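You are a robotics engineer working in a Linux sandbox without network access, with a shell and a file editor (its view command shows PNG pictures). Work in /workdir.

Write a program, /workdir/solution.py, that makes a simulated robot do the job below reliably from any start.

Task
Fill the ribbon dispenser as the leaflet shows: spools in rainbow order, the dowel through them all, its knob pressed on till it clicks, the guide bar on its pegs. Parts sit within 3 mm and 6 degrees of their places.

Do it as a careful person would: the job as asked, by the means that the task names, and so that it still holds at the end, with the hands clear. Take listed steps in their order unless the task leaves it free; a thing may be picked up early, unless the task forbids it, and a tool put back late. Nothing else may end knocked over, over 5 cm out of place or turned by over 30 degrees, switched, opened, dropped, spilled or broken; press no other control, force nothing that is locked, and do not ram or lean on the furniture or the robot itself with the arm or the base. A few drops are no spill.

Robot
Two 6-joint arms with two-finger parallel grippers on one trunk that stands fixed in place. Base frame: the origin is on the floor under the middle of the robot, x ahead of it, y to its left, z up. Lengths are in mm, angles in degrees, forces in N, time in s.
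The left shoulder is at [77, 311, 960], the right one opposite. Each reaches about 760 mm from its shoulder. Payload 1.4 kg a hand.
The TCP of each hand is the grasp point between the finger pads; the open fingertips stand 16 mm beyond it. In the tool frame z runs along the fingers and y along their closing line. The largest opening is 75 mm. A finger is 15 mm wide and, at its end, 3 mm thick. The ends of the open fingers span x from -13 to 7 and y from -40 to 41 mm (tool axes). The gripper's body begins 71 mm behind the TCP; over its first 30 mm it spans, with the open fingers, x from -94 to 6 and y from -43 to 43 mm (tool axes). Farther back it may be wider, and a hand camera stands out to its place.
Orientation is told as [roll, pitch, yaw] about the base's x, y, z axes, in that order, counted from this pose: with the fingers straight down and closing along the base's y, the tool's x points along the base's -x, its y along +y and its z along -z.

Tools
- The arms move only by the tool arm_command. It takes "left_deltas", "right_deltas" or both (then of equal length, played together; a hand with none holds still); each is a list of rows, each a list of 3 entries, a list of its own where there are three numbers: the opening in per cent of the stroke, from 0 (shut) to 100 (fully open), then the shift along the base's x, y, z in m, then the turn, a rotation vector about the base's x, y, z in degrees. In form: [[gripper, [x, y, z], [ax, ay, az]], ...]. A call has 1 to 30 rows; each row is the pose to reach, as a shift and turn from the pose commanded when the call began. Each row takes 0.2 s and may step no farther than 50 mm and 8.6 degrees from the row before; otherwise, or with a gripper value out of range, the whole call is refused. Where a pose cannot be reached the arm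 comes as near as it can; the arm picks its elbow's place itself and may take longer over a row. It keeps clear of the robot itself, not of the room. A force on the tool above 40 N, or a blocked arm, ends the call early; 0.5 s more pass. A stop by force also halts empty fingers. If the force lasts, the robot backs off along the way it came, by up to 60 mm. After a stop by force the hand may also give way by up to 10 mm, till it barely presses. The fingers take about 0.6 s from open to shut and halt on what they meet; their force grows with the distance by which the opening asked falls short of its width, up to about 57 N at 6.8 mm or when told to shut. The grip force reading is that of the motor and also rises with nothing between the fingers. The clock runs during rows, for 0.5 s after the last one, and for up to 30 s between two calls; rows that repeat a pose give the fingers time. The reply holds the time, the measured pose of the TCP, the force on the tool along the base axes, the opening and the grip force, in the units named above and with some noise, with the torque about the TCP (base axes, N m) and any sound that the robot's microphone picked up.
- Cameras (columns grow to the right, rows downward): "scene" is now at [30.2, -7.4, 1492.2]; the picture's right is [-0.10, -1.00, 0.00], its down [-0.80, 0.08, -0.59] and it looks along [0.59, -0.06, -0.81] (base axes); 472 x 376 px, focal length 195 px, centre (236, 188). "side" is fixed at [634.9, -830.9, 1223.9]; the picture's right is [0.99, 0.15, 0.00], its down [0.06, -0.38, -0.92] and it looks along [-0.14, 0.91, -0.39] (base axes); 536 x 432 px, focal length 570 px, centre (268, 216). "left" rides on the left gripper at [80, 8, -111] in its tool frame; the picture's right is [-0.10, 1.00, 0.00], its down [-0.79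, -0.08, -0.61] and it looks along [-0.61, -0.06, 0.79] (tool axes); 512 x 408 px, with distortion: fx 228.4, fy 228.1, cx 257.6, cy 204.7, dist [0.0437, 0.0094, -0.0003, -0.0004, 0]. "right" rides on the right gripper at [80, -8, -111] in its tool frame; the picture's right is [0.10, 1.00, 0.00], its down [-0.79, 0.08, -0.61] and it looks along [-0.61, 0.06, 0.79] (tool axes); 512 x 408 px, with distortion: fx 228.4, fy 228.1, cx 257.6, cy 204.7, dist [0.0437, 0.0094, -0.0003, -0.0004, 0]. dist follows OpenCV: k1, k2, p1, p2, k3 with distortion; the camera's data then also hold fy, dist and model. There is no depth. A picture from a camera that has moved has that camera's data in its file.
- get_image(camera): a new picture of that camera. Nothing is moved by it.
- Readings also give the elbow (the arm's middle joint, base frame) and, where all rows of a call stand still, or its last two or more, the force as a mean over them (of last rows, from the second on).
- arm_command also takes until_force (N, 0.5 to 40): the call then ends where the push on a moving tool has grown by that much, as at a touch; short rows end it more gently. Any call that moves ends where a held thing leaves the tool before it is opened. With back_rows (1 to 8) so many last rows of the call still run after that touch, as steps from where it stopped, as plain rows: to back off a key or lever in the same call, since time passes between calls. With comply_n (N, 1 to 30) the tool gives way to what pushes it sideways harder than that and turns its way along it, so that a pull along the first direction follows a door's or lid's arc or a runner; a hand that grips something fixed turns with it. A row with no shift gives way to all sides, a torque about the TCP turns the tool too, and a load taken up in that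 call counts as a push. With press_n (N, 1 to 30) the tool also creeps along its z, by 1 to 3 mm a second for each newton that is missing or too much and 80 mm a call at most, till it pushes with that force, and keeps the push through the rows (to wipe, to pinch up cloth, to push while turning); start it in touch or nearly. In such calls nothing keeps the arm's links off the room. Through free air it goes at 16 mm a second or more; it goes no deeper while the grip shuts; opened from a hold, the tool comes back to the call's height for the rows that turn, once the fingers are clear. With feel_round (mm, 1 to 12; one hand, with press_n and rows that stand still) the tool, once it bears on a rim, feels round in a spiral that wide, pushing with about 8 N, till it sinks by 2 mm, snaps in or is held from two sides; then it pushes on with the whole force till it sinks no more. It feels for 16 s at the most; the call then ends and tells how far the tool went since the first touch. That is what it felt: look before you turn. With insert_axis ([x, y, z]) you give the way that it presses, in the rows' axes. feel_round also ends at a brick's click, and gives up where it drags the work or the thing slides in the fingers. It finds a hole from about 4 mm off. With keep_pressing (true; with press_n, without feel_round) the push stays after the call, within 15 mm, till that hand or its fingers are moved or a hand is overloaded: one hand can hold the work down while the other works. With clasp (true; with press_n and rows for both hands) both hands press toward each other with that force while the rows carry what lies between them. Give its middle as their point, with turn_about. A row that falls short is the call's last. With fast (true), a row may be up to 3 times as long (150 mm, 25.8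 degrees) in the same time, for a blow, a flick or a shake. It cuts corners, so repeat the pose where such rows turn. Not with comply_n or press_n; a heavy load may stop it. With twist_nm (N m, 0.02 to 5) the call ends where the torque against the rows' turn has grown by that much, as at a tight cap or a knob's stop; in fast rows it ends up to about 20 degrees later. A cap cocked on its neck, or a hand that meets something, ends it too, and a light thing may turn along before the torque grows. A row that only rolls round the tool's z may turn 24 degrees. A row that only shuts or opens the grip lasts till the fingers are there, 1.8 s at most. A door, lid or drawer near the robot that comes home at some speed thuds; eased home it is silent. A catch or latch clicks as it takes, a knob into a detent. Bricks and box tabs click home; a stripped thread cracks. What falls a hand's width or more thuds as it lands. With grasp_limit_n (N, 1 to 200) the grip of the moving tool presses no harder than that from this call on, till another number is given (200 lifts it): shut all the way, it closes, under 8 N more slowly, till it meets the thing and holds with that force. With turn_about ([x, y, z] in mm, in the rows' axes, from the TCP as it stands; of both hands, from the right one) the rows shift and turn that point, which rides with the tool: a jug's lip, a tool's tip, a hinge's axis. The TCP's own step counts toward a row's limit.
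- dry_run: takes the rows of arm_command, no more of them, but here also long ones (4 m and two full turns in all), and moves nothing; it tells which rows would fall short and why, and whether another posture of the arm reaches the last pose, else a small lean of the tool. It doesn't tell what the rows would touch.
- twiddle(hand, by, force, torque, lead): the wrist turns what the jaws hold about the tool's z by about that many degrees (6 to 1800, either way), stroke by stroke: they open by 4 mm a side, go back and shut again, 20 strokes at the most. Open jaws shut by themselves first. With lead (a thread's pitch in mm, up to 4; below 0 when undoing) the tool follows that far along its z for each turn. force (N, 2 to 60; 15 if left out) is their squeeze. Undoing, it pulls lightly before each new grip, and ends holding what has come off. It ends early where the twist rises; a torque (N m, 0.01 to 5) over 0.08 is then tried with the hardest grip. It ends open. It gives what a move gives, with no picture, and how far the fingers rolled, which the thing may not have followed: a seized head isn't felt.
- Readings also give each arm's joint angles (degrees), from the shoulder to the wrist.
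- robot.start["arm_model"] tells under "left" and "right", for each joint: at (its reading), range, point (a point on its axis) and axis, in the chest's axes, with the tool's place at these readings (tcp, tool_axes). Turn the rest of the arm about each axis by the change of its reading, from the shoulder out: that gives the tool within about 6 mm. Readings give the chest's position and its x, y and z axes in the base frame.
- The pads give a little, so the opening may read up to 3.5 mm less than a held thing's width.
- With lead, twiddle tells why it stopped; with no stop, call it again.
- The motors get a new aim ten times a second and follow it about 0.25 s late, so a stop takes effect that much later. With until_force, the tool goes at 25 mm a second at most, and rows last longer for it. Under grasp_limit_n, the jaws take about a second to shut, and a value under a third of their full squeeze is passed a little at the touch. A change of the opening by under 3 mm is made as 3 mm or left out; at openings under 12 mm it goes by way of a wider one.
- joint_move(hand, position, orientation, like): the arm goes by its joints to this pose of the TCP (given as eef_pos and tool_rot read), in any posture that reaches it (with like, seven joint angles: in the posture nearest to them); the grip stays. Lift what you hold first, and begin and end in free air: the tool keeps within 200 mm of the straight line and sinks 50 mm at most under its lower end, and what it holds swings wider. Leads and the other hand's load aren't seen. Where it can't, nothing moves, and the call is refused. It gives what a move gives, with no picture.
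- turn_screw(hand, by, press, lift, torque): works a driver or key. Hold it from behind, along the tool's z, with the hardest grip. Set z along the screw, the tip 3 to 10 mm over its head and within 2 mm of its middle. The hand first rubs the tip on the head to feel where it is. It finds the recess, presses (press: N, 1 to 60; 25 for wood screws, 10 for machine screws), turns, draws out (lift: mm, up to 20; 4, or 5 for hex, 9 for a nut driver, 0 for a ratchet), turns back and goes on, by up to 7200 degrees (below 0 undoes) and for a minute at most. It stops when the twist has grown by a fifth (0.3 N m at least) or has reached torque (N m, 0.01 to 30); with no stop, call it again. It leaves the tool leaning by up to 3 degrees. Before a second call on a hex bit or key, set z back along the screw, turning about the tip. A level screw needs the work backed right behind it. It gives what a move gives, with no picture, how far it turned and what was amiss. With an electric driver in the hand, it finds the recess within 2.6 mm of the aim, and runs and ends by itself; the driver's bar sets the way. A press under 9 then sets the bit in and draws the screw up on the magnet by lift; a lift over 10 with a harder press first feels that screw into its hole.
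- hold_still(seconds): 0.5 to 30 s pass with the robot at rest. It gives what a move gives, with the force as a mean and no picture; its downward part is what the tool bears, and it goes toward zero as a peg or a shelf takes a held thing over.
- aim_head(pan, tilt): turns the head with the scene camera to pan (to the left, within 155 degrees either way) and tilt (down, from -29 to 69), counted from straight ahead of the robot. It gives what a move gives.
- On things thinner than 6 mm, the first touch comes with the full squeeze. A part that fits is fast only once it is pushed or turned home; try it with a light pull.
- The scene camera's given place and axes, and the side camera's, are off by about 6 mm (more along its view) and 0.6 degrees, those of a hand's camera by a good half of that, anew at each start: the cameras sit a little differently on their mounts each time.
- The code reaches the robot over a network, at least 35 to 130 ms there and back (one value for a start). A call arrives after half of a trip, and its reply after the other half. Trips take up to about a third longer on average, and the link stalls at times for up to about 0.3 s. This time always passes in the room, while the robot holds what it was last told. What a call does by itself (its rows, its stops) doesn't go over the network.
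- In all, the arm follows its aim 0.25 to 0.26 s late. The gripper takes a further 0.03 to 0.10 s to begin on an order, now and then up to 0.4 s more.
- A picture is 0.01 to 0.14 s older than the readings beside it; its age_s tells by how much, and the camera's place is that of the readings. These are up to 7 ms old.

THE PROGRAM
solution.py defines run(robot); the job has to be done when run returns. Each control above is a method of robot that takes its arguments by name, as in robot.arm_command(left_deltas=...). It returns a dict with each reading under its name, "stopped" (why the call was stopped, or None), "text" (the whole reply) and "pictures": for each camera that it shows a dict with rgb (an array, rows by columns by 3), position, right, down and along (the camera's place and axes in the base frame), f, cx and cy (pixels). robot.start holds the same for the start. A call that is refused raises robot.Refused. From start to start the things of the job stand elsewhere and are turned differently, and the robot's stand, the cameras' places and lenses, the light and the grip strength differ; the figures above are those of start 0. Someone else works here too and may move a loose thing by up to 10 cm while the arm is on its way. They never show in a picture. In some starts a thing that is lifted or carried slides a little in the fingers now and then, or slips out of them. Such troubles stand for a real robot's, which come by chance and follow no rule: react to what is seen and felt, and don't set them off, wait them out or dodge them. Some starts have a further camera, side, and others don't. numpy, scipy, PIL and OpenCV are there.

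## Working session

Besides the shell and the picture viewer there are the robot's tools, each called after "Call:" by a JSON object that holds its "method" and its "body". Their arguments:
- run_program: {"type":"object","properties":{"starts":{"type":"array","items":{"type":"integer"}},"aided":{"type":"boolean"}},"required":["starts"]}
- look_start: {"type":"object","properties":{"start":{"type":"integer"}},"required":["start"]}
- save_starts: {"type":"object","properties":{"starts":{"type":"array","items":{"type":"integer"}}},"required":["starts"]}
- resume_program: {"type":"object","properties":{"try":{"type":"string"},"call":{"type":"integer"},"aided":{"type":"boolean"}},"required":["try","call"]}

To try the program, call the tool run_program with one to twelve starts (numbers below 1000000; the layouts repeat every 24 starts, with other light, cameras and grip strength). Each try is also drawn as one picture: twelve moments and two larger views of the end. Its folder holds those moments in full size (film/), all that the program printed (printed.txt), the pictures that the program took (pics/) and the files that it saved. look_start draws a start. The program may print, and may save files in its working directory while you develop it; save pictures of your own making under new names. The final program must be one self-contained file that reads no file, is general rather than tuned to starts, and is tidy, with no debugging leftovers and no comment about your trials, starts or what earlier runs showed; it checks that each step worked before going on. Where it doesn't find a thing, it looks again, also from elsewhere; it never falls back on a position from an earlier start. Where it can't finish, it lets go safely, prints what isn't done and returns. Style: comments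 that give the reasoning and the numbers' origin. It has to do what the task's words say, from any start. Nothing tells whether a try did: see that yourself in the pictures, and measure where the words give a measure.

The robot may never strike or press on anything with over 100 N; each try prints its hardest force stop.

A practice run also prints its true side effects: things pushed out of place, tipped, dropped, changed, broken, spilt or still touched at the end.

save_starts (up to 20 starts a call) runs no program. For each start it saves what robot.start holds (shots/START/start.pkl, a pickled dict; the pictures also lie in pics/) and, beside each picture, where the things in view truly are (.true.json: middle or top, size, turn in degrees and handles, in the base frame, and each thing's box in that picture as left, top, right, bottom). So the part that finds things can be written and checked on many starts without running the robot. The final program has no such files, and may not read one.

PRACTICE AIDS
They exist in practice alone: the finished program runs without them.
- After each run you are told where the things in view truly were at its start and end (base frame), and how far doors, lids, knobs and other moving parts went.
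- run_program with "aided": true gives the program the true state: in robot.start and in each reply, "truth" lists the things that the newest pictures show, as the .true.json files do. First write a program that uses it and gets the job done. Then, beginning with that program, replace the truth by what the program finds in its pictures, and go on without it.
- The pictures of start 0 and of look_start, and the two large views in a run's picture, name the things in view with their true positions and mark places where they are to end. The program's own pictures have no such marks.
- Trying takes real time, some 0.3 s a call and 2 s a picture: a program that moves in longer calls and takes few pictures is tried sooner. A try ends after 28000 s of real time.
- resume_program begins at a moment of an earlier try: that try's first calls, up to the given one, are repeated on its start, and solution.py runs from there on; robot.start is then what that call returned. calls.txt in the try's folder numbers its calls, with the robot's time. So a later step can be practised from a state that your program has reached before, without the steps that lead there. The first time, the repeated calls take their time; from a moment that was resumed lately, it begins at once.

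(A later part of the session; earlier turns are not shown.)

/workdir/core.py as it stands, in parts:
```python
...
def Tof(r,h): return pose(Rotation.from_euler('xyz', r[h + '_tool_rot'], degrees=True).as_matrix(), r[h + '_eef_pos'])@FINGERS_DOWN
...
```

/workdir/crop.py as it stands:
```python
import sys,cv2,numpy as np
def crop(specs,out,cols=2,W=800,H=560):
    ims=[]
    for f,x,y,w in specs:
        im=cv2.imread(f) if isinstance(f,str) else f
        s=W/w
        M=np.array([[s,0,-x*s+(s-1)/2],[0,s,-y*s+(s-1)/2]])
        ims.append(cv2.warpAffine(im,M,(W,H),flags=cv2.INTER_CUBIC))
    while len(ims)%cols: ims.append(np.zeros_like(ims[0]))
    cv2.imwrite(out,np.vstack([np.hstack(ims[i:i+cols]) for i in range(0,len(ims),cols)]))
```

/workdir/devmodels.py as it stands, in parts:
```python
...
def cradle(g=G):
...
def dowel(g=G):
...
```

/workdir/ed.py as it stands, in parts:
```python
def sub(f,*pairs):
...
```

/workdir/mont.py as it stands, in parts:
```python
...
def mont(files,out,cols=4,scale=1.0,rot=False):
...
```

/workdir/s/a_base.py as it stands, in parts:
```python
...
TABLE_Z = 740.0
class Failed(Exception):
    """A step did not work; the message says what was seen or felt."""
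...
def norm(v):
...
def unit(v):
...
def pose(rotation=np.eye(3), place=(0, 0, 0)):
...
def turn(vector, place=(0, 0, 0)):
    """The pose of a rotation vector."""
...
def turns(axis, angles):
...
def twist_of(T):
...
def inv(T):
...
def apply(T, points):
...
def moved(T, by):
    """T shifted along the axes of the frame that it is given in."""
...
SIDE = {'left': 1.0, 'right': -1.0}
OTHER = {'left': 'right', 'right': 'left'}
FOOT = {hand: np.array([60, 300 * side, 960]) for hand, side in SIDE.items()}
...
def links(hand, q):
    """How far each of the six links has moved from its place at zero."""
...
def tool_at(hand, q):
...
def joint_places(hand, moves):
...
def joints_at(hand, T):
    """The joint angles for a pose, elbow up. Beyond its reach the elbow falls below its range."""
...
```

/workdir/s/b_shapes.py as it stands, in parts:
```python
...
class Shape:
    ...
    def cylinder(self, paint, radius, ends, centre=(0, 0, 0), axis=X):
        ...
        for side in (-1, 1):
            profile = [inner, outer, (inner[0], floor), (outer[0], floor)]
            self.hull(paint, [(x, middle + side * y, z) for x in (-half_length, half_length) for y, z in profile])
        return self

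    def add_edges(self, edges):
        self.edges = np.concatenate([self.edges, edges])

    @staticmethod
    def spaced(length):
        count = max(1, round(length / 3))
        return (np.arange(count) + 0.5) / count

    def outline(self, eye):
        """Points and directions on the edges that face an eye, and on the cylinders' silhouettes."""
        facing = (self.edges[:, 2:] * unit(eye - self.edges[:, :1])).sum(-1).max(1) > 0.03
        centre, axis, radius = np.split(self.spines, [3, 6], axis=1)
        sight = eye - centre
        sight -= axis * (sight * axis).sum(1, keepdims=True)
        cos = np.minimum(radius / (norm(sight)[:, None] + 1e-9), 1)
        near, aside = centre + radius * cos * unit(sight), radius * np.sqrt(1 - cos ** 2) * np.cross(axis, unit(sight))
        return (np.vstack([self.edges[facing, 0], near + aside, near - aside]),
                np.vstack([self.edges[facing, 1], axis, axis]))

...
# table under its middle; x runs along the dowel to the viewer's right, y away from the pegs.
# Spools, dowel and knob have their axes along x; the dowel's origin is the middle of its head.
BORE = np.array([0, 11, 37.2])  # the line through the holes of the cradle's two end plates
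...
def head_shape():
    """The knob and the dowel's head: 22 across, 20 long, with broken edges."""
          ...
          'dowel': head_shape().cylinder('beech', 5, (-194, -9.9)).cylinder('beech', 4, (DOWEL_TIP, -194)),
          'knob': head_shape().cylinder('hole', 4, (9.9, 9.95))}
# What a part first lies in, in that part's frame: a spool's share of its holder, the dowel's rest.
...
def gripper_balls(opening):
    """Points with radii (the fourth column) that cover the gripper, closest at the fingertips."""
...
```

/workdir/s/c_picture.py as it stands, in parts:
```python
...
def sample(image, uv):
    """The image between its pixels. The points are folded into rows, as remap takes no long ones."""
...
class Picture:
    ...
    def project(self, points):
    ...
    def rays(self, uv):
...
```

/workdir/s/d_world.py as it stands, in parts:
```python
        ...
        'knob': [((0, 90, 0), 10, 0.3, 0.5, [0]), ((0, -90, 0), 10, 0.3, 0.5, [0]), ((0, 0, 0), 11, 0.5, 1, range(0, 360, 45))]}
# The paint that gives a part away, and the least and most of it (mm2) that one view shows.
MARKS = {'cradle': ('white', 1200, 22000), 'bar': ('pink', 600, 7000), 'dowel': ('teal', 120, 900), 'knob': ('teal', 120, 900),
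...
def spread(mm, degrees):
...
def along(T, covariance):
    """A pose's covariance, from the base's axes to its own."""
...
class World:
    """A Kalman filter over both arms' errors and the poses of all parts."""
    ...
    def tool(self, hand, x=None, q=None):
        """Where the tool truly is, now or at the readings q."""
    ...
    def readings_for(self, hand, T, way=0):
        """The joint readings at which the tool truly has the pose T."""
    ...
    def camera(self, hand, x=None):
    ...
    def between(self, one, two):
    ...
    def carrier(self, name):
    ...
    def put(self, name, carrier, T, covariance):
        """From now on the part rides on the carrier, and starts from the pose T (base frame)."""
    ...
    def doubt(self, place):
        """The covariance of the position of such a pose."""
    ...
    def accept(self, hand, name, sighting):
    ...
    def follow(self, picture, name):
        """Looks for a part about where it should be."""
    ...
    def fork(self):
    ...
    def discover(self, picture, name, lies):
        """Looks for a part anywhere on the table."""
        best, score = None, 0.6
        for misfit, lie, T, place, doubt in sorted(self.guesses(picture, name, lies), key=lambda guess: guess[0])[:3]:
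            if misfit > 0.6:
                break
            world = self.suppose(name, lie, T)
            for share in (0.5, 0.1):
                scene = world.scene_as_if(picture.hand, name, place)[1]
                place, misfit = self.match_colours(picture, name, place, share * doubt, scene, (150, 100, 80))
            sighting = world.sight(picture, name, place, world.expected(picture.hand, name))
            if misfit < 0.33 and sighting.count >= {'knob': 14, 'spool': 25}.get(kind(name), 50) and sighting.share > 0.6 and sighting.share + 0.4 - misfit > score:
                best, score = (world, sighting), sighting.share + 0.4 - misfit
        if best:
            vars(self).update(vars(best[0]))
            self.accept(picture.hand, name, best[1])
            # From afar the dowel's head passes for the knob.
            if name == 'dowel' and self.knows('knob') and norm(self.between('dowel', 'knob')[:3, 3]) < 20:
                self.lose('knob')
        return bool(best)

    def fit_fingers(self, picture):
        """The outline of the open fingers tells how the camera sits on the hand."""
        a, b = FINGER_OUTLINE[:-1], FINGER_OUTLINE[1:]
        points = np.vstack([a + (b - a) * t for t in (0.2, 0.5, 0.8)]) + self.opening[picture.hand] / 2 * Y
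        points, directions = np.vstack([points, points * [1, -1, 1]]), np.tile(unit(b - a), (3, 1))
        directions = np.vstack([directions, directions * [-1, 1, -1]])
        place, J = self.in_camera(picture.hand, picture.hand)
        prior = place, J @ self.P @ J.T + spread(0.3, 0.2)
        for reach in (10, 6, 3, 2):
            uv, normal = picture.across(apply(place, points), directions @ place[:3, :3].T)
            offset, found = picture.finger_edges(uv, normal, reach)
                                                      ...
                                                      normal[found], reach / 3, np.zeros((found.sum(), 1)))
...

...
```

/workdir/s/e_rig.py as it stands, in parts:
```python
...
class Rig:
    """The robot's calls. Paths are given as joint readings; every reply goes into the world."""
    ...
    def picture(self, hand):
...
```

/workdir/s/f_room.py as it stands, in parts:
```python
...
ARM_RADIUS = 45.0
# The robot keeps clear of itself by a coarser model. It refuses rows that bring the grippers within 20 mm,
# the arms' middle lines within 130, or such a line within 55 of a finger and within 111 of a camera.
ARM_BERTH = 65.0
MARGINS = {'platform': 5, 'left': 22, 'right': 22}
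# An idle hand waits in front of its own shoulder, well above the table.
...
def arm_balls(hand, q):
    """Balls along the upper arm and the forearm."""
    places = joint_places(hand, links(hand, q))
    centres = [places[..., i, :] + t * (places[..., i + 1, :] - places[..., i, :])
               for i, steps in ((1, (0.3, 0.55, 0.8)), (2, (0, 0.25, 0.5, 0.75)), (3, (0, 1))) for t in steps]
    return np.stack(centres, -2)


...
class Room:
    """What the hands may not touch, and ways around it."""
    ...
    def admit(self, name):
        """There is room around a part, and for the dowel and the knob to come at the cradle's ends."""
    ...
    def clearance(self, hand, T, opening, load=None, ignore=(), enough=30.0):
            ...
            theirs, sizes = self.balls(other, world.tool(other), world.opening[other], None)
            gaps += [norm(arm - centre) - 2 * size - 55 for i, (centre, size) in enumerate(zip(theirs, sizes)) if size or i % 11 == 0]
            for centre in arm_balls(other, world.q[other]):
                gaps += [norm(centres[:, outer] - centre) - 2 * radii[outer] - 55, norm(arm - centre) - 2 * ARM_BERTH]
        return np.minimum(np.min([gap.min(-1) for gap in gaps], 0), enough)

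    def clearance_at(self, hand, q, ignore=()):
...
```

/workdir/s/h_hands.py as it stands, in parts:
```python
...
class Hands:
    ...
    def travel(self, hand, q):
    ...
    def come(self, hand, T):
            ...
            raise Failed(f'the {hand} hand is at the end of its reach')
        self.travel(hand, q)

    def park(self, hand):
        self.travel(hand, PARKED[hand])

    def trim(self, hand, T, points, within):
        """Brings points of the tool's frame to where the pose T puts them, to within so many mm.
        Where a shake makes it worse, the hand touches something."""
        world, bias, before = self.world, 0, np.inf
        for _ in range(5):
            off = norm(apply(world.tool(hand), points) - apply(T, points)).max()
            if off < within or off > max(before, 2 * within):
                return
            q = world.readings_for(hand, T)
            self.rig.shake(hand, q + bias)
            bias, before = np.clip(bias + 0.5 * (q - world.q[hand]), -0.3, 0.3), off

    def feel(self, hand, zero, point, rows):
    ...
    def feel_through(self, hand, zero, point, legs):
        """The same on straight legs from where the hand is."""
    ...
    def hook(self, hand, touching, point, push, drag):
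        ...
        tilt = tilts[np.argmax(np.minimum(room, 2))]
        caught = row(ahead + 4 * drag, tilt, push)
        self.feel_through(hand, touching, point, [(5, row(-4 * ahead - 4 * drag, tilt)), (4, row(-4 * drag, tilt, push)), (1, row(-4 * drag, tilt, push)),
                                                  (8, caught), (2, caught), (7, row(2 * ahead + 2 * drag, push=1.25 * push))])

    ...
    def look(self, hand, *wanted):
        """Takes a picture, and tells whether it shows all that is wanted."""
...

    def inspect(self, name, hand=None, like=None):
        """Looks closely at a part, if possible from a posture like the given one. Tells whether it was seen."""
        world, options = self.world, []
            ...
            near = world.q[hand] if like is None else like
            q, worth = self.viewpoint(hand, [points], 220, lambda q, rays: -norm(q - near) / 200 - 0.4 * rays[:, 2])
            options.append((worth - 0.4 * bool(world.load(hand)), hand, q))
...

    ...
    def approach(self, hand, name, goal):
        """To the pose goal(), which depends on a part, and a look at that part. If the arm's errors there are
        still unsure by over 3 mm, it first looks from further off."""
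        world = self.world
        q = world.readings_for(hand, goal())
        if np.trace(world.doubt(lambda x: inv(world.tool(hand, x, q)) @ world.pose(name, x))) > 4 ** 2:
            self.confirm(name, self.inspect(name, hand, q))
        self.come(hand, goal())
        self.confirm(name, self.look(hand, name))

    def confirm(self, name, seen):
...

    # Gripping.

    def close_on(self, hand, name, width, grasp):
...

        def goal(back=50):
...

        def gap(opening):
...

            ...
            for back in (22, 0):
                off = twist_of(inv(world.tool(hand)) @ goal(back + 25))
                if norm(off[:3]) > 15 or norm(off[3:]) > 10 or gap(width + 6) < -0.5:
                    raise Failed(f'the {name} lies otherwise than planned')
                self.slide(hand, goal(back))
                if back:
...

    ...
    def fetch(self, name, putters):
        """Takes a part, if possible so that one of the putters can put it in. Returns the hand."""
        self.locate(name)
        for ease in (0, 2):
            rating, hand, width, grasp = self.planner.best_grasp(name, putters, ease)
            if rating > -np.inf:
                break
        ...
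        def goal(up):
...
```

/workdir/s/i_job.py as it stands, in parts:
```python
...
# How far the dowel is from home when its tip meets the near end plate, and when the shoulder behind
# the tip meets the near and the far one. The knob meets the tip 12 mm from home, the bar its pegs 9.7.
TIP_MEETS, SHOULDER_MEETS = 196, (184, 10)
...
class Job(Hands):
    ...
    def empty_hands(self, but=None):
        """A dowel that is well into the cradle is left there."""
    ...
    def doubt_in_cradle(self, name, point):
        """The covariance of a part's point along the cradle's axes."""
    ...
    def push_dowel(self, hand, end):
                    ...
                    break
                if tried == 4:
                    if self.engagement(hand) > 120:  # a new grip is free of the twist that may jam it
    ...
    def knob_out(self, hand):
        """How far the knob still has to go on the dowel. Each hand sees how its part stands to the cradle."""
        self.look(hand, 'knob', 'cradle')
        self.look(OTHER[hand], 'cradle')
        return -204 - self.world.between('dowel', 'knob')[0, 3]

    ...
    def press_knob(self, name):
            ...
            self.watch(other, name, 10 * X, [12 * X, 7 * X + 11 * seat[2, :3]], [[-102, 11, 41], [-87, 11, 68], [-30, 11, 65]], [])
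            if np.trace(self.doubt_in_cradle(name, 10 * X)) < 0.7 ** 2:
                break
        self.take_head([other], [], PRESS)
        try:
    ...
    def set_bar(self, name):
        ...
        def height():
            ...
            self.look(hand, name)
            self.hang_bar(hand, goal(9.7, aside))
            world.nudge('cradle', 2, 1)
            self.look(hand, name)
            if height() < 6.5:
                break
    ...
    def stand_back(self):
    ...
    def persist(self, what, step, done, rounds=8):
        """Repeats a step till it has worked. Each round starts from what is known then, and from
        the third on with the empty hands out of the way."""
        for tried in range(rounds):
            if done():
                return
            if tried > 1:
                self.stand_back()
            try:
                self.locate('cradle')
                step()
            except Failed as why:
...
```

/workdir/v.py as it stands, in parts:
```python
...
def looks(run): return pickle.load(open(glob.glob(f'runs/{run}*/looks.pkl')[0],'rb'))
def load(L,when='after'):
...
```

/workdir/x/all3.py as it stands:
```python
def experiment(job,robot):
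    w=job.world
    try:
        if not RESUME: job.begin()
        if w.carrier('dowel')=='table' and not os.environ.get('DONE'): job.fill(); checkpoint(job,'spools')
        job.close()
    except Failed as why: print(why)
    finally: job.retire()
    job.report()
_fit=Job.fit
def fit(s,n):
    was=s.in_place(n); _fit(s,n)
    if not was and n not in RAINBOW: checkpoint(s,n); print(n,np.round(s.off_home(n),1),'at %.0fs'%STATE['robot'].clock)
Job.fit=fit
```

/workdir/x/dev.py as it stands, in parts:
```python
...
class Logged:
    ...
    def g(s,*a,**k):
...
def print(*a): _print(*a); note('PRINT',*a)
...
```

```bash
cd /workdir; export OMP_NUM_THREADS=1; cat > /tmp/q.py <<'E'
from core import *
from v import looks,load
def parts(hand,q,qo,op,opo):
    o=OTHER[hand]; T=tool_at(hand,q); To=tool_at(o,qo)
    b=gripper_balls(op); bo=gripper_balls(opo); c=apply(T,b[:,:3]); co=apply(To,bo[:,:3])
    arm=arm_balls(hand,q); armo=arm_balls(o,qo)
    gg=(norm(c[:,None]-co)-b[:,3:]-bo[:,3]); i,j=np.unravel_index(gg.argmin(),gg.shape)
    ga=(norm(c[:,None]-armo)-2*b[:,3:]-55); k,l=np.unravel_index(ga.argmin(),ga.shape)
    ag=(norm(co[:,None]-arm)-2*bo[:,3:]-55); m,n=np.unravel_index(ag.argmin(),ag.shape)
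    aa=norm(arm[:,None]-armo)-130
    return 'gg %.0f %s %s | ga %.0f %s arm%d | ag %.0f %s arm%d | aa %.0f'%(gg.min(),b[i].round(),bo[j].round(),ga.min(),b[k].round(),l,ag.min(),bo[m].round(),n,aa.min())
for run,n,row in (('019_start43',13,5),('019_start35',192,13),('019_start25',164,4),('019_start25',270,3)):
    M=pickle.load(open(f'runs/{run}/moves.pkl','rb')); L=pickle.load(open(f'runs/{run}/log.pkl','rb'))
    rep={e[0]:e for e in L}; r=rep[n][3]; kw=rep[n][2]; hand=[h for h in SIDE if h+'_deltas' in kw][0]; o=OTHER[hand]
    m=[m for m in M if m['n'] in (n,n+1) and m['hand']==hand][0]
    qo=joints_at(o,Tof(r,o)); print(run,n,hand,'rows',len(m['path']),'other q',qo.round())
    lk=[l for l in looks(run) if l['n']<n][-1]; w,_=load(lk); room=Room(w)
    for nme in w.parts: room.admit(nme)
    w.q[o]=qo; print(' offsets',w.x[w.at[hand,'offset']].round(1),w.x[w.at[o,'offset']].round(1))
    for i in range(max(row-3,0),min(row+3,len(m['path']))):
        q=m['path'][i]; print('  ',i+1,parts(hand,q,qo,r[hand+'_opening'],r[o+'_opening']),'| mine %.0f'%room.clearance_at(hand,q[None])[0])
    print('   reached',parts(hand,joints_at(hand,Tof(r,hand)),qo,r[hand+'_opening'],r[o+'_opening']))
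E
python3 - < /tmp/q.py
```

```text
019_start43 13 right rows 14 other q [ 21.  50.  49.  35. 101.  14.]
 offsets [-0.2  0.4 -0.6  0.8 -0.6 -1.2] [-0.5  2.  -1.3  2.7 -0.7  3.8]
   3 gg 260 [-93.  42. -72.   5.] [  86.    0. -122.   28.] | ga 27 [ -44.    0. -115.   40.] arm2 | ag 273 [ -44.    0. -166.   40.] arm8 | aa 50 | mine 29
   4 gg 224 [-93.  42. -72.   5.] [  86.    0. -122.   28.] | ga 23 [ -44.    0. -115.   40.] arm3 | ag 239 [ -44.    0. -166.   40.] arm8 | aa 35 | mine 25
   5 gg 190 [-88.  58. -66.   0.] [  86.    0. -122.   28.] | ga 22 [ -44.    0. -115.   40.] arm3 | ag 207 [ -44.    0. -166.   40.] arm8 | aa 29 | mine 24
   6 gg 159 [-88.  58. -66.   0.] [  86.    0. -122.   28.] | ga 22 [ -44.    0. -115.   40.] arm4 | ag 176 [ -44.    0. -166.   40.] arm8 | aa 29 | mine 25
   7 gg 135 [-88.  58. -66.   0.] [  86.    0. -122.   28.] | ga 25 [ -44.    0. -166.   40.] arm4 | ag 148 [ -44.    0. -166.   40.] arm8 | aa 30 | mine 27
   8 gg 113 [-41.  52. -32.   0.] [  86.    0. -122.   28.] | ga 30 [ -44.    0. -166.   40.] arm5 | ag 123 [ -44.    0. -166.   40.] arm8 | aa 35 | mine 30
   reached gg 227 [-93.  42. -72.   5.] [  86.    0. -122.   28.] | ga 23 [ -44.    0. -115.   40.] arm3 | ag 242 [ -44.    0. -166.   40.] arm8 | aa 36
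019_start35 192 right rows 17 other q [ 35.  64.  53.  50.  96. -54.]
 offsets [-0.5  0.2 -0.2  3.4 -0.2  1.7] [ 0.8  0.1 -0.4  0.2  1.  -1.6]
   11 gg 86 [  2. -15.  16.   0.] [ -44.    0. -166.   40.] | ga 66 [ 6. 19.  8.  0.] arm7 | ag 171 [ -44.    0. -166.   40.] arm8 | aa 145 | mine 10
   12 gg 65 [  2. -17.  16.   0.] [ -44.    0. -166.   40.] | ga 50 [  2. -17.  16.   0.] arm8 | ag 149 [ -44.    0. -166.   40.] arm8 | aa 125 | mine 0
   13 gg 53 [  2. -17.  16.   0.] [ -44.    0. -166.   40.] | ga 36 [  86.    0. -122.   28.] arm7 | ag 127 [ -44.    0. -166.   40.] arm8 | aa 105 | mine -7
   14 gg 50 [  5. -18.  12.   0.] [ -44.    0. -166.   40.] | ga 26 [  86.    0. -122.   28.] arm7 | ag 104 [ -44.    0. -166.   40.] arm8 | aa 85 | mine -11
   15 gg 52 [  6. -19.   3.   0.] [ -44.    0. -166.   40.] | ga 21 [  86.    0. -122.   28.] arm7 | ag 89 [ -44.    0. -166.   40.] arm8 | aa 72 | mine -13
   16 gg 53 [  6. -22. -10.   0.] [ -44.    0. -166.   40.] | ga 18 [ -8. -30. -80.  16.] arm7 | ag 81 [ -44.    0. -166.   40.] arm8 | aa 66 | mine -13
   reached gg 59 [  2. -17.  16.   0.] [ -44.    0. -166.   40.] | ga 44 [  86.    0. -122.   28.] arm7 | ag 142 [ -44.    0. -166.   40.] arm8 | aa 119
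019_start25 164 right rows 8 other q [  4.  23.  78.  72.  71. 105.]
 offsets [-1.   0.4  0.2  2.8  1.8 -1.8] [ 0.2  0.   0.6  0.4 -2.8  3.9]
   2 gg 59 [ -44.    0. -166.   40.] [ 2. 32. 16.  0.] | ga 145 [ -44.    0. -166.   40.] arm8 | ag 44 [ 2. 32. 16.  0.] arm8 | aa 139 | mine -8
   3 gg 58 [ -44.    0. -166.   40.] [ 2. 32. 16.  0.] | ga 141 [ -44.    0. -166.   40.] arm8 | ag 43 [ 2. 32. 16.  0.] arm8 | aa 137 | mine -8
   4 gg 54 [ -93.  -42. -100.    5.] [ 2. 30. 16.  0.] | ga 137 [ -44.    0. -166.   40.] arm8 | ag 43 [ 2. 32. 16.  0.] arm8 | aa 135 | mine -2
   5 gg 46 [ -93.  -42. -100.    5.] [ 2. 30. 16.  0.] | ga 133 [ -44.    0. -166.   40.] arm8 | ag 45 [ 2. 32. 16.  0.] arm8 | aa 134 | mine 7
   6 gg 40 [ -93.  -42. -100.    5.] [ 2. 30. 16.  0.] | ga 131 [ -44.    0. -166.   40.] arm8 | ag 46 [ 2. 32. 16.  0.] arm8 | aa 133 | mine 14
   7 gg 38 [ -93.  -42. -100.    5.] [ 2. 32. 16.  0.] | ga 130 [ -44.    0. -166.   40.] arm8 | ag 47 [ 5. 32. 12.  0.] arm8 | aa 133 | mine 16
   reached gg 59 [ -44.    0. -166.   40.] [ 2. 32. 16.  0.] | ga 144 [ -44.    0. -166.   40.] arm8 | ag 44 [ 2. 32. 16.  0.] arm8 | aa 138
019_start25 270 left rows 28 other q [ 35.  30.  93.   2.  58. -85.]
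 offsets [ 0.1 -0.7  1.   0.  -2.7  3.9] [-0.7  1.1 -1.   4.1  2.  -1.5]
   1 gg 46 [ -44.    0. -166.   40.] [-14.  15.   8.   0.] | ga 96 [ -44.    0. -166.   40.] arm8 | ag 24 [-80. -30. -80.  16.] arm7 | aa 78 | mine 5
   2 gg 48 [ -44.    0. -166.   40.] [-14.  15.   8.   0.] | ga 93 [ -44.    0. -166.   40.] arm8 | ag 22 [-80. -30. -80.  16.] arm7 | aa 75 | mine 6
   3 gg 50 [ -44.    0. -166.   40.] [-17.  19.   3.   0.] | ga 90 [ -44.    0. -166.   40.] arm8 | ag 21 [-80. -30. -80.  16.] arm7 | aa 74 | mine 7
   4 gg 53 [ -44.    0. -166.   40.] [-21.  20.  -3.   0.] | ga 88 [ -44.    0. -166.   40.] arm8 | ag 22 [-80. -30. -80.  16.] arm7 | aa 73 | mine 7
   5 gg 53 [ -93.   42. -100.    5.] [-7. 17. 16.  0.] | ga 87 [ -44.    0. -166.   40.] arm8 | ag 24 [-80.   0. -80.  16.] arm7 | aa 73 | mine 8
   6 gg 57 [ -44.    0. -166.   40.] [-26.  22. -10.   0.] | ga 90 [ -44.    0. -166.   40.] arm8 | ag 24 [-80.   0. -80.  16.] arm7 | aa 74 | mine 4
   reached gg 47 [ -44.    0. -166.   40.] [-14.  18.   8.   0.] | ga 96 [ -44.    0. -166.   40.] arm8 | ag 24 [-80. -30. -80.  16.] arm7 | aa 77
```

```bash
cd /workdir; export OMP_NUM_THREADS=1; cat > /tmp/q.py <<'E'
from core import *
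from v import looks,load
c=[]
for run in sorted(glob.glob('runs/01[6-9]_*')):
    run=os.path.basename(run)
    try: LL=looks(run)
    except Exception as e: continue
    for k,L in enumerate(LL):
        w=World.__new__(World); vars(w).update(L['after'])
        if w.carrier('knob') in SIDE and w.carrier('knob')!=L['hand'] and run!='019_start35':
            P=inv(w.camera(L['hand']))@w.pose('knob'); f=-unit(P[:3,3])@P[:3,0]
            if P[2,3]>50 and f>0.35: c.append((f,run,k,P,L))
c.sort(key=lambda a:-a[0]); ims=[]; seen=set()
for f,run,k,P,L in c:
    if run in seen: continue
    w,p=load(L); uv=p.project(P[:3,3]).astype(int)
    if uv.min()<30 or uv[0]>480 or uv[1]>378: continue
    seen.add(run); print(run,k,round(f,2),norm(P[:3,3]).round())
    im=cv2.imdecode(L['png'],1)[...,::-1][uv[1]-30:uv[1]+30,uv[0]-30:uv[0]+30]; ims.append(cv2.resize(np.ascontiguousarray(im),(360,360),interpolation=cv2.INTER_CUBIC))
mont(ims[:8],'pics/g.png',4,1)
E
python3 - < /tmp/q.py; cat mont.py
```

```text
019_start40 84 0.84 309.0
018_start8 85 0.82 270.0
019_start47 86 0.82 324.0
018_start30 80 0.81 296.0
019_start28 87 0.81 315.0
018_start39 68 0.8 270.0
019_start43 81 0.77 249.0
019_start25 75 0.67 278.0
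019_start29 63 0.48 218.0
019_start45 74 0.43 224.0
016_start2 82 0.42 261.0
016_start18 145 0.42 321.0
018_start18 85 0.37 317.0
import sys,cv2,numpy as np,glob,os
def mont(files,out,cols=4,scale=1.0,rot=False):
    ims=[]
    for f in files:
        im=cv2.imread(f) if isinstance(f,str) else f
        if rot: im=im[::-1,::-1].copy()
        im=cv2.resize(im,(int(512*scale),int(408*scale)),interpolation=cv2.INTER_CUBIC if scale>=1 else cv2.INTER_AREA)
        if isinstance(f,str): cv2.putText(im,os.path.basename(f)[:-4],(5,18),0,0.6,(0,255,255),2)
        ims.append(im)
    while len(ims)%cols: ims.append(np.zeros_like(ims[0]))
    cv2.imwrite(out,np.vstack([np.hstack(ims[i:i+cols]) for i in range(0,len(ims),cols)]))
if __name__=='__main__':
    mont(sys.argv[4:],sys.argv[1],int(sys.argv[2]),float(sys.argv[3]))
```

View /workdir/pics/g.png

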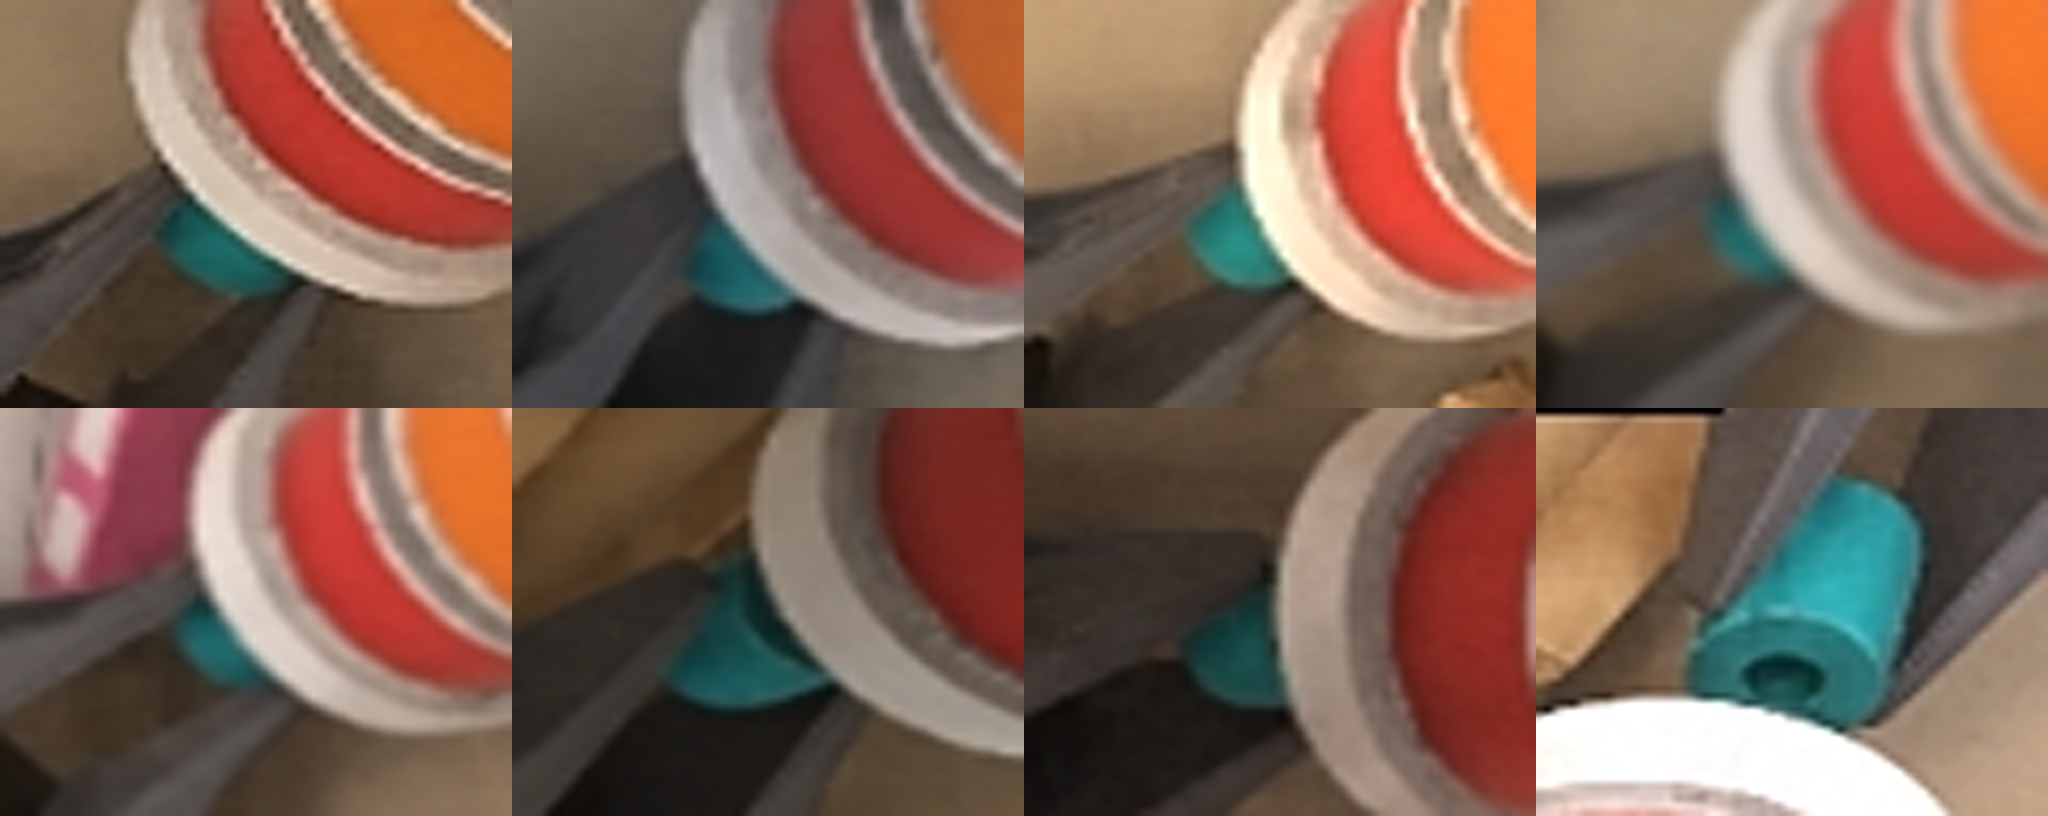

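```bash
cd /workdir; export OMP_NUM_THREADS=1; cat > /tmp/q.py <<'E'
from core import *
from v import looks,load
for run in sorted(glob.glob('runs/01[6-9]_*')):
    run=os.path.basename(run)
    try: LL=looks(run)
    except Exception as e: continue
    out=[]; last={}
    for k,L in enumerate(LL):
        a=World.__new__(World); vars(a).update(L['before']); b=World.__new__(World); vars(b).update(L['after'])
        for h in SIDE:
            n=a.load(h)
            if n and b.load(h)==n:
                d=twist_of(inv(a.between(h,n))@b.between(h,n))
                if n!='bar': d[3]=0
                if norm(d[:3])>4 or norm(d[3:])>6: out.append('#%d %s in hand %.0fmm %.0f°'%(k,n,norm(d[:3]),norm(d[3:])))
        for n,t in L['truth'].items():
            c=np.array(t['centre'],float)
            if n in last and last[n][1] and a.carrier(n)=='table' and n not in a.beds and norm(c-last[n][0])>12: out.append('#%d %s MOVED %s yaw %s->%s'%(k,n,(c-last[n][0]).round(),last[n][2],t.get('yaw')))
            last[n]=(c,a.carrier(n) in('table',None),t.get('yaw'))
    print(run,'; '.join(out)[:400])
E
python3 - < /tmp/q.py
```

```text
016_start18 #20 bar MOVED [ 27. -49.   0.] yaw -7.0->-5.0; #72 dowel in hand 7mm 1°; #100 bar in hand 3mm 7°; #108 bar in hand 4mm 5°; #124 dowel in hand 1mm 6°; #124 cradle MOVED [-78. -82.   0.] yaw -25.0->-60.0
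016_start2 #65 cradle MOVED [-18.  13.   0.] yaw -28.0->-27.0; #90 dowel in hand 2mm 9°; #95 cradle MOVED [ 23. -19.   0.] yaw -50.0->-29.0
016_start8 #44 dowel MOVED [ 51.  19. -11.] yaw -44.0->28.0
017_start18 
018_start18 #14 red in hand 4mm 0°; #77 cradle MOVED [-68. -72.   0.] yaw -27.0->-41.0; #98 cradle MOVED [69. 69.  0.] yaw -41.0->-25.0
018_start25 #43 dowel MOVED [110.  34. -11.] yaw -47.0->65.0
018_start30 #42 dowel in hand 11mm 3°; #43 dowel in hand 11mm 3°; #44 dowel in hand 7mm 1°; #83 dowel in hand 5mm 4°; #93 cradle MOVED [ 7. 12.  0.] yaw -67.0->-23.0
018_start39 
018_start46 
018_start8 #52 dowel in hand 4mm 1°; #105 cradle MOVED [ -3. -35.   0.] yaw -86.0->-86.0
019_start25 
019_start28 #66 dowel in hand 7mm 1°
019_start29 #51 dowel in hand 5mm 3°; #77 bar in hand 5mm 0°; #78 bar in hand 5mm 0°
019_start35 #69 knob MOVED [79. -3.  0.] yaw 3.0->-62.0; #117 knob in hand 8mm 37°; #129 knob in hand 20mm 19°; #209 knob in hand 7mm 16°; #210 knob in hand 7mm 19°; #214 knob in hand 1mm 36°
019_start40 #77 cradle MOVED [-40. -42.   0.] yaw -22.0->-57.0; #106 cradle MOVED [47. 41.  0.] yaw -55.0->-21.0
019_start43 #44 dowel in hand 6mm 1°; #45 dowel in hand 4mm 0°; #69 dowel in hand 4mm 0°
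019_start45 
019_start46 #42 dowel in hand 6mm 1°
019_start47 #79 cradle MOVED [-18. -13.   0.] yaw -45.0->-59.0
```

```bash
cd /workdir; cat ed.py; cat > /tmp/q.py <<'E'
from ed import *
# shapes: the knob's hole is not a paint
sub('s/b_shapes.py',"""'knob': head_shape().cylinder('hole', 4, (9.9, 9.95))}""","""'knob': head_shape()}""")
sub('s/b_shapes.py',"""# Spools, dowel and knob have their axes along x; the dowel's origin is the middle of its head.""","""# Spools, dowel and knob have their axes along x; the dowel's origin is the middle of its head,
# and the knob's hole opens toward +x.""")
# world
sub('s/d_world.py',"""# The paint that gives a part away""","""KNOB_LIES = turn(np.array([90 * Y, -90 * Y, *np.outer(range(0, 360, 20), Z)]))  # finely; the first is as it is delivered
# The paint that gives a part away""")
sub('s/d_world.py',"""    def fit_fingers(self, picture):""","""    def try_knob(self, picture, lie):
        \"\"\"A copy of the world in which the knob lies so, and how well that fits. Its hole shows as a spot
        that is half as bright as the face around it.\"\"\"
        world, T = self.fork(), moved(lie, [*self.pose('knob')[:2, 3], TABLE_Z + 10.5])
        world.put('knob', 'table', T, along(T, spread([5, 5, 0.5], [1, 1, 7])))
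        sighting = world.follow(picture, 'knob')
        if sighting.share > 0.3:
            world.accept(picture.hand, 'knob', sighting)
        facing = -unit(sighting.place[:3, 3]) @ sighting.place[:3, 0]
        rings = np.multiply.outer([2.5, 7], turns(X, range(0, 360, 30))[:, :3, 1]) + 10 * np.sign(facing) * X
        spot, face = sample(picture.light, picture.project(apply(sighting.place, rings)))
        dark = np.percentile(spot, 25) < 0.75 * np.median(face)
        return world, sighting.share + 0.4 * (facing if dark else min(-facing, 0))

    def become(self, world):
        vars(self).update(vars(world))

    def fit_fingers(self, picture):""")
sub('s/d_world.py',"""            vars(self).update(vars(best[0]))
""","""            self.become(best[0])
""")
# room
sub('s/f_room.py',"""# The robot keeps clear of itself by a coarser model. It refuses rows that bring the grippers within 20 mm,
# the arms' middle lines within 130, or such a line within 55 of a finger and within 111 of a camera.
ARM_BERTH = 65.0
MARGINS = {'platform': 5, 'left': 22, 'right': 22}""","""# The robot keeps clear of itself by a coarser model. It refuses rows that bring the arms' middle lines within
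# 130 mm, such a line within some 75 of a finger and 114 of a camera, or the grippers within some 35.
ARM_BERTH = 65.0
MARGINS = {'platform': 5, 'left': 35, 'right': 35}""")
sub('s/f_room.py',"""    \"\"\"Balls along the upper arm and the forearm.\"\"\"
    places = joint_places(hand, links(hand, q))
    centres = [places[..., i, :] + t * (places[..., i + 1, :] - places[..., i, :])
               for i, steps in ((1, (0.3, 0.55, 0.8)), (2, (0, 0.25, 0.5, 0.75)), (3, (0, 1))) for t in steps]
    return np.stack(centres, -2)""","""    \"\"\"Balls along the upper arm and along the forearm, which starts 60 mm beside the elbow.\"\"\"
    moves, levels = links(hand, q), [(1, 20, (80, 145, 210, 264)), (2, -40, (285, 360, 435, 509)), (3, -40, [583])]
    return np.stack([apply(moves[..., link, :, :], FOOT[hand] + [x, 0, z]) for link, x, heights in levels for z in heights], -2)""")
sub('s/f_room.py',"""            gaps += [norm(arm - centre) - 2 * size - 55 for i, (centre, size) in enumerate(zip(theirs, sizes)) if size or i % 11 == 0]
            for centre in arm_balls(other, world.q[other]):
                gaps += [norm(centres[:, outer] - centre) - 2 * radii[outer] - 55, norm(arm - centre) - 2 * ARM_BERTH]""","""            gaps += [norm(arm - centre) - 1.5 * size - 75 for i, (centre, size) in enumerate(zip(theirs, sizes)) if size or i % 11 == 0]
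            for centre in arm_balls(other, world.q[other]):
                gaps += [norm(centres[:, outer] - centre) - 1.5 * radii[outer] - 75, norm(arm - centre) - 2 * ARM_BERTH]""")
# hands
sub('s/h_hands.py',"""        catches there and centres itself from up to 3 mm aside; then the load is set straight.\"\"\"""","""        catches there and centres itself from up to 3 mm aside; then the load is set straight.
        The friction on the pin is about as great as the push, and has to be pulled against.\"\"\"""")
sub('s/h_hands.py',"""        caught = row(ahead + 4 * drag, tilt, push)
        self.feel_through(hand, touching, point, [(5, row(-4 * ahead - 4 * drag, tilt)), (4, row(-4 * drag, tilt, push)), (1, row(-4 * drag, tilt, push)),
                                                  (8, caught), (2, caught), (7, row(2 * ahead + 2 * drag, push=1.25 * push))])""","""        poised, landed, caught = row(-4 * ahead - 3.5 * drag, tilt), row(-3.5 * drag, tilt, push), row(ahead + 4 * drag, tilt, push + drag)
        straight = row(2 * ahead + 2 * drag, push=1.25 * push + 0.3 * drag)
        self.feel_through(hand, touching, point, [(5, poised), (4, landed), (1, landed), (9, caught), (2, caught), (7, straight)])""")
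sub('s/h_hands.py',"""    def inspect(self, name, hand=None, like=None):
        \"\"\"Looks closely at a part, if possible from a posture like the given one. Tells whether it was seen.\"\"\"""","""    def inspect(self, name, hand=None, like=None, way=0.4 * Z):
        \"\"\"Looks closely at a part, if possible from a posture like the given one, and along a direction
        whose length tells how much that matters. Returns the hand that saw it, if one did.\"\"\"""")
sub('s/h_hands.py',"""-norm(q - near) / 200 - 0.4 * rays[:, 2])""","""np.abs(rays @ way) - norm(q - near) / 200)""")
sub('s/h_hands.py',"""        self.travel(hand, q)
        return self.look(hand, name)

    def locate""","""        self.travel(hand, q)
        return self.look(hand, name) and hand

    def examine_knob(self):
        \"\"\"The knob's outline is much the same however it lies. So it is looked at from above and,
        unless it plainly stands on its hole, from two sides.\"\"\"
        world, scores = self.world, 0.1 * (np.arange(len(KNOB_LIES)) == 0)
        for way in (Z, X, Y):
            hand = self.inspect('knob', way=4 * way)
            self.confirm('knob', hand)
            worlds, fits = zip(*(world.try_knob(self.rig.pictures[hand], lie) for lie in KNOB_LIES))
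            scores = scores + fits
            world.become(worlds[scores.argmax()])
            if scores[0] > scores[1:].max() + 0.2:
                return

    def locate""")
sub('s/h_hands.py',"""        still unsure by over 3 mm, it first looks from further off.\"\"\"
        world = self.world
        q = world.readings_for(hand, goal())
        if np.trace(world.doubt(lambda x: inv(world.tool(hand, x, q)) @ world.pose(name, x))) > 4 ** 2:
            self.confirm(name, self.inspect(name, hand, q))
""","""        still unsure by over 4 mm, it first looks from further off.\"\"\"
        world, planned = self.world, goal()
        q = world.readings_for(hand, planned)
        if np.trace(world.doubt(lambda x: inv(world.tool(hand, x, q)) @ world.pose(name, x))) > 4 ** 2:
            self.confirm(name, self.inspect(name, hand, q))
            self.expect(name, planned, goal(), 40, 20)
""")
sub('s/h_hands.py',"""    # Gripping.
""","""    @staticmethod
    def expect(name, planned, found, mm, degrees):
        off = twist_of(inv(planned) @ found)
        if norm(off[:3]) > mm or norm(off[3:]) > degrees:
            raise Failed(f'the {name} lies otherwise than planned')

    # Gripping.
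""")
sub('s/h_hands.py',"""                off = twist_of(inv(world.tool(hand)) @ goal(back + 25))
                if norm(off[:3]) > 15 or norm(off[3:]) > 10 or gap(width + 6) < -0.5:
                    raise Failed(f'the {name} lies otherwise than planned')
""","""                self.expect(name, world.tool(hand), goal(back + 25), 15, 10)
                if gap(width + 6) < -0.5:
                    raise Failed(f'the fingers have no room at the {name}')
""")
sub('s/h_hands.py',"""        self.locate(name)
        for ease in (0, 2):""","""        self.locate(name)
        if name == 'knob':
            self.examine_knob()
        for ease in (0, 2):""")
# job
sub('s/i_job.py',"""the bar its pegs 9.7.""","""the bar its pegs 10.7.""")
sub('s/i_job.py',"""                if tried == 4:""","""                if tried == (4 if catch else 2):""")
sub('s/i_job.py',"""        \"\"\"How far the knob still has to go on the dowel. Each hand sees how its part stands to the cradle.\"\"\"
        self.look(hand, 'knob', 'cradle')
        self.look(OTHER[hand], 'cradle')
        return -204 - self.world.between('dowel', 'knob')[0, 3]""","""        \"\"\"How far the knob still has to go; more than 4 mm aside, it has slipped past the tip.
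        Each hand sees how its part stands to the cradle.\"\"\"
        self.look(hand, 'knob', 'cradle')
        self.look(OTHER[hand], 'cradle')
        off = self.world.between('dowel', 'knob')[:3, 3] + 204 * X
        return abs(off[0]) + 2 * max(norm(off[1:]) - 4, 0)""")
sub('s/i_job.py',"""            if np.trace(self.doubt_in_cradle(name, 10 * X)) < 0.7 ** 2:
                break
        self.take_head""","""            if (doubt := np.sqrt(np.trace(self.doubt_in_cradle(name, 10 * X)))) < 0.7:
                break
        if doubt > 2:
            raise Failed('it can not be seen how the knob is held')
        self.take_head""")
sub('s/i_job.py',"goal(9.7, aside)","goal(10.7, aside)")
sub('s/i_job.py',"if height() < 6.5:","if height() < 8:")
sub('s/i_job.py',"""        \"\"\"Repeats a step till it has worked. Each round starts from what is known then, and from
        the third on with the empty hands out of the way.\"\"\"
        for tried in range(rounds):
            if done():
                return
            if tried > 1:
                self.stand_back()
            try:
                self.locate('cradle')
""","""        \"\"\"Repeats a step till it has worked. Each round starts from what is known then, and from the third on
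        with the empty hands out of the way. A grip that has failed twice is given up for a new one.\"\"\"
        for tried in range(rounds):
            if done():
                return
            if tried > 1:
                self.stand_back()
            try:
                self.locate('cradle')
                if tried and tried % 2 == 0:
                    self.empty_hands()
""")
E
python3 - < /tmp/q.py; cat fake.py
```

```text
def sub(f,*pairs):
    f='/workdir/'+f; s=open(f).read()
    for a,b in pairs:
        assert s.count(a)==1,(f,a,s.count(a)); s=s.replace(a,b)
    open(f,'w').write(s)
def between(f,a,b,new):
    f='/workdir/'+f; s=open(f).read(); assert s.count(a)==1,(a,s.count(a)); i=s.index(a); j=s.index(b,i+1) if b else len(s)
    open(f,'w').write(s[:i]+new+s[j:])
"""fake.py layouts [exp.py] : the program's logic on a robot without errors, contacts or pictures"""
from core import *
exec(open('x/dev.py').read().split('_study=World.study')[0])
class Refused(Exception): pass
class Fake:
    Refused=Refused
    def __init__(s,n):
        s.start=pickle.load(open(f'shots/{n}/start.pkl','rb')); s.T={h:Tof(s.start,h) for h in SIDE}; s.op={h:75. for h in SIDE}; s.clock=0; s.n=0; s.truth={}; s.log=[]; s.rows=0
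    def reply(s):
        r={'clock':s.clock,'stopped':None,'text':''}; r.update({'heard':'snap'} if getattr(s,'click',0) else {}); s.click=0
        for h in SIDE:
            T=s.T[h]@inv(FINGERS_DOWN); r.update({h+'_eef_pos':T[:3,3],h+'_tool_rot':Rotation.from_matrix(T[:3,:3]).as_euler('xyz',degrees=True),h+'_opening':s.op[h],h+'_wrist_force':np.zeros(3)})
        return r
    def arm_command(s,**k):
        s.n+=1; w=s.job.world
        for h in SIDE:
            rows=k.get(h+'_deltas')
            if rows:
                assert 1<=len(rows)<=30,len(rows)
                a=np.array([[0,0,0]]+[r[1] for r in rows])*1000; b=np.array([[0,0,0]]+[r[2] for r in rows])
                assert norm(np.diff(a,axis=0)).max()<50 and norm(np.diff(b,axis=0)).max()<8.6,('step',norm(np.diff(a,axis=0)).max(),norm(np.diff(b,axis=0)).max())
                if not getattr(s,'pressing',0): s.T[h]=pose(turn(b[-1])[:3,:3]@s.job.rig.aim[h][:3,:3],s.job.rig.aim[h][:3,3]+a[-1])
                o=rows[-1][0]*.75
                if o<1 and s.op[h]>1 and not w.load(h) and s.job.rig.grip[h]==0:
                    p=s.T[h][:3,3]+8*s.T[h][:3,2]; n=min(w.parts,key=lambda n:SHAPES[n].distance(apply(inv(w.pose(n)),p[None]),500)[0])
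                    s.op[h]={'spool':54,'knob':22,'bar':16,'cradle':60,'dowel':22 if norm(w.pose('dowel')[:3,3]-p)<25 else 9}[kind(n)]-1.2
                elif o>=1: s.op[h]=o
                n=len(rows)
        s.clock+=0.2*n+0.8; return s.reply()
    def get_image(s,camera): s.n+=1; s.clock+=1.5; return {'pictures':s.start['pictures']}
LAG[:]=0
for k in WEIGHTS: WEIGHTS[k]=(0,WEIGHTS[k][1])
def fstudy(w,p,wanted=()):
    cam=w.camera(p.hand); seen=set(); sc=w.scene()
    for n in w.parts:
        pts=apply(w.pose(n),SHAPES[n].skin[::3]); c=apply(inv(cam),pts); uv=p.project(c); ok=(c[:,2]>40)&(uv>5).all(1)&(uv<p.size-5).all(1)&(norm(c)<700)
        if ok.any():
            own=cast(cam[:3,3],unit(pts[ok]-cam[:3,3]),sc)[2]
            if (own==n).sum()>0.08*min(len(pts),100): seen.add(n); w.misses[n]=0
    w.P*=0.05; p.blind=np.zeros(p.size[::-1],np.float32); note('look',p.hand[0],wanted or '',*['MISS '+n for n in wanted if n not in seen]); return seen
World.study=fstudy
_press=Rig.press
def fpress(s,pushes):
    s.robot.click=max(norm(f[2]).max() for f in pushes.values())>10; _press(s,{h:(p[0],p[1],0*p[2]) for h,p in pushes.items()})
    _e=[leeway(p[0]+s.effort(h,*p)).min() for h,p in pushes.items()]
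    if min(_e)<0: print('press leeway',np.round(_e,1),[s.world.load(h) for h in pushes])
Rig.press=fpress
src=open('x/dev.py').read(); exec(src[src.index('def traced'):src.index('def run(robot)')]); exec(src[src.index('def fitstate'):])
WALLS=pickle.load(open('walls.pkl','rb')); _cmd=Rig.command
def fcmd(s,aims,ways):
    u,o=WALLS[STATE['n']]
    for h,T in aims.items():
        g=gripper_balls(s.world.opening[h]); d=min((apply(T,g[:,:3])@u-o-g[:,3]).min(),(arm_balls(h,joints_at(h,T))[:,2:]@u-o-45).min())
        if s.robot.n>3: STATE['wall']=min(STATE['wall'],d)
    return _cmd(s,aims,ways)
Rig.command=fcmd
def checkpoint(job,tag): note('CHECKPOINT',tag)
RESUME=None
import signal
def alarm(*a): raise TimeoutError()
signal.signal(signal.SIGALRM,alarm)
if len(sys.argv)>2: exec(open(sys.argv[2]).read())
for n in eval(sys.argv[1]+',') if ',' in sys.argv[1] or sys.argv[1].isdigit() else eval(sys.argv[1]):
    robot=Fake(n); STATE.update(n=n,wall=999); STATE['robot']=robot; LOG.clear(); job=Job(robot); robot.job=job; w0,_=layout_world(n); w=job.world; t0=time.time()
    for k in w0.parts: w.put(k,'table',w0.pose(k),spread(0.5,0.5)); job.room.admit(k)
    w.bedded=set(w0.bedded)
    for k in STEPS[:int(os.environ.get('DONE',0))]: w.put(k,'cradle',w.pose('cradle')@HOMES[k],spread(.5,.5))
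    _print('--- layout',n)
    signal.alarm(int(os.environ.get('T',200)))
    try: experiment(job,robot)
    except Exception: print(traceback.format_exc()[-500:])
    signal.alarm(0)
    _print('sim %.0fs real %.0fs calls %d wall %.0f'%(robot.clock,time.time()-t0,robot.n,STATE['wall']),flush=True); open(f'/tmp/fake{n}.txt','w').write('\n'.join(LOG)+'\n')Traceback (most recent call last):
  File "<stdin>", line 3, in <module>
  File "/workdir/ed.py", line 3, in sub
    for a,b in pairs:
        ^^^
ValueError: too many values to unpack (expected 2)
```

```bash
cd /workdir; python3 - <<'E'
s=open('ed.py').read().replace("    f='/workdir/'+f; s=open(f).read()\n    for a,b in pairs:","    f='/workdir/'+f; s=open(f).read(); pairs=[pairs] if isinstance(pairs[0],str) else pairs\n    for a,b in pairs:")
open('ed.py','w').write(s)
s=open('fake.py').read().replace("_press=Rig.press","World.try_knob=lambda w,p,lie:(w.fork(),float(abs(w.pose('knob')[:3,0]@lie[:3,0]-1)<0.02))\n_press=Rig.press")
open('fake.py','w').write(s)
E
python3 - < /tmp/q.py && export OMP_NUM_THREADS=1 && grep -n "arm\[:, 3::2\]\|arm_balls" s/*.py fake.py | cut -c1-150; (DONE=6 T=280 python3 fake.py 1,11,19,23 x/all3.py > /tmp/f1.txt 2>&1 & DONE=6 T=280 python3 fake.py 2,4,18,22 x/all3.py > /tmp/f2.txt 2>&1; wait; cat /tmp/f1.txt /tmp/f2.txt)
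```

```text
s/f_room.py:12:def arm_balls(hand, q):
s/f_room.py:100:        arm = arm_balls(hand, joints_at(hand, T))
s/f_room.py:102:        for middles, radius in ((centres[:, outer], radii[outer]), (arm[:, 3::2], ARM_RADIUS)):
s/f_room.py:118:            for centre in arm_balls(other, world.q[other]):
s/h_hands.py:220:                rays, arm = unit(eyes - point), arm_balls(other, world.q[other]) - point
fake.py:54:        g=gripper_balls(s.world.opening[h]); d=min((apply(T,g[:,:3])@u-o-g[:,3]).min(),(arm_balls(h,joints_at(h,T))[:,2:]@u-o-45).min())
--- layout 1
dowel [1.1 0. ] at 100s
knob [0. 0.] at 195s
bar [2. 0.] at 260s
The dispenser is filled.
sim 271s real 25s calls 111 wall 118
--- layout 11
dowel [1.1 0. ] at 148s
knob [0. 0.] at 241s
bar [2. 0.] at 303s
The dispenser is filled.
sim 311s real 26s calls 128 wall 10
--- layout 19
dowel [1.1 0. ] at 159s
knob [0. 0.] at 254s
bar [2. 0.] at 322s
The dispenser is filled.
sim 335s real 26s calls 138 wall -57
--- layout 23
dowel [1.1 0. ] at 150s
knob [0. 0.] at 297s
bar [2. 0.] at 365s
The dispenser is filled.
sim 391s real 49s calls 163 wall 129
--- layout 2
dowel [1.1 0. ] at 130s
knob [0. 0.] at 287s
bar [2. 0.] at 388s
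The dispenser is filled.
sim 396s real 41s calls 171 wall 113
--- layout 4
dowel [1.1 0. ] at 139s
knob [0. 0.] at 291s
bar [2. 0.] at 380s
The dispenser is filled.
sim 395s real 52s calls 173 wall 98
--- layout 18
dowel [1.1 0. ] at 154s
knob: no place to put the bar down
knob [0. 0.] at 344s
bar [2. 0.] at 439s
The dispenser is filled.
sim 452s real 75s calls 198 wall 146
--- layout 22
dowel [1.1 0. ] at 150s
knob [0. 0.] at 243s
bar [2. 0.] at 306s
The dispenser is filled.
sim 317s real 27s calls 132 wall 146
```

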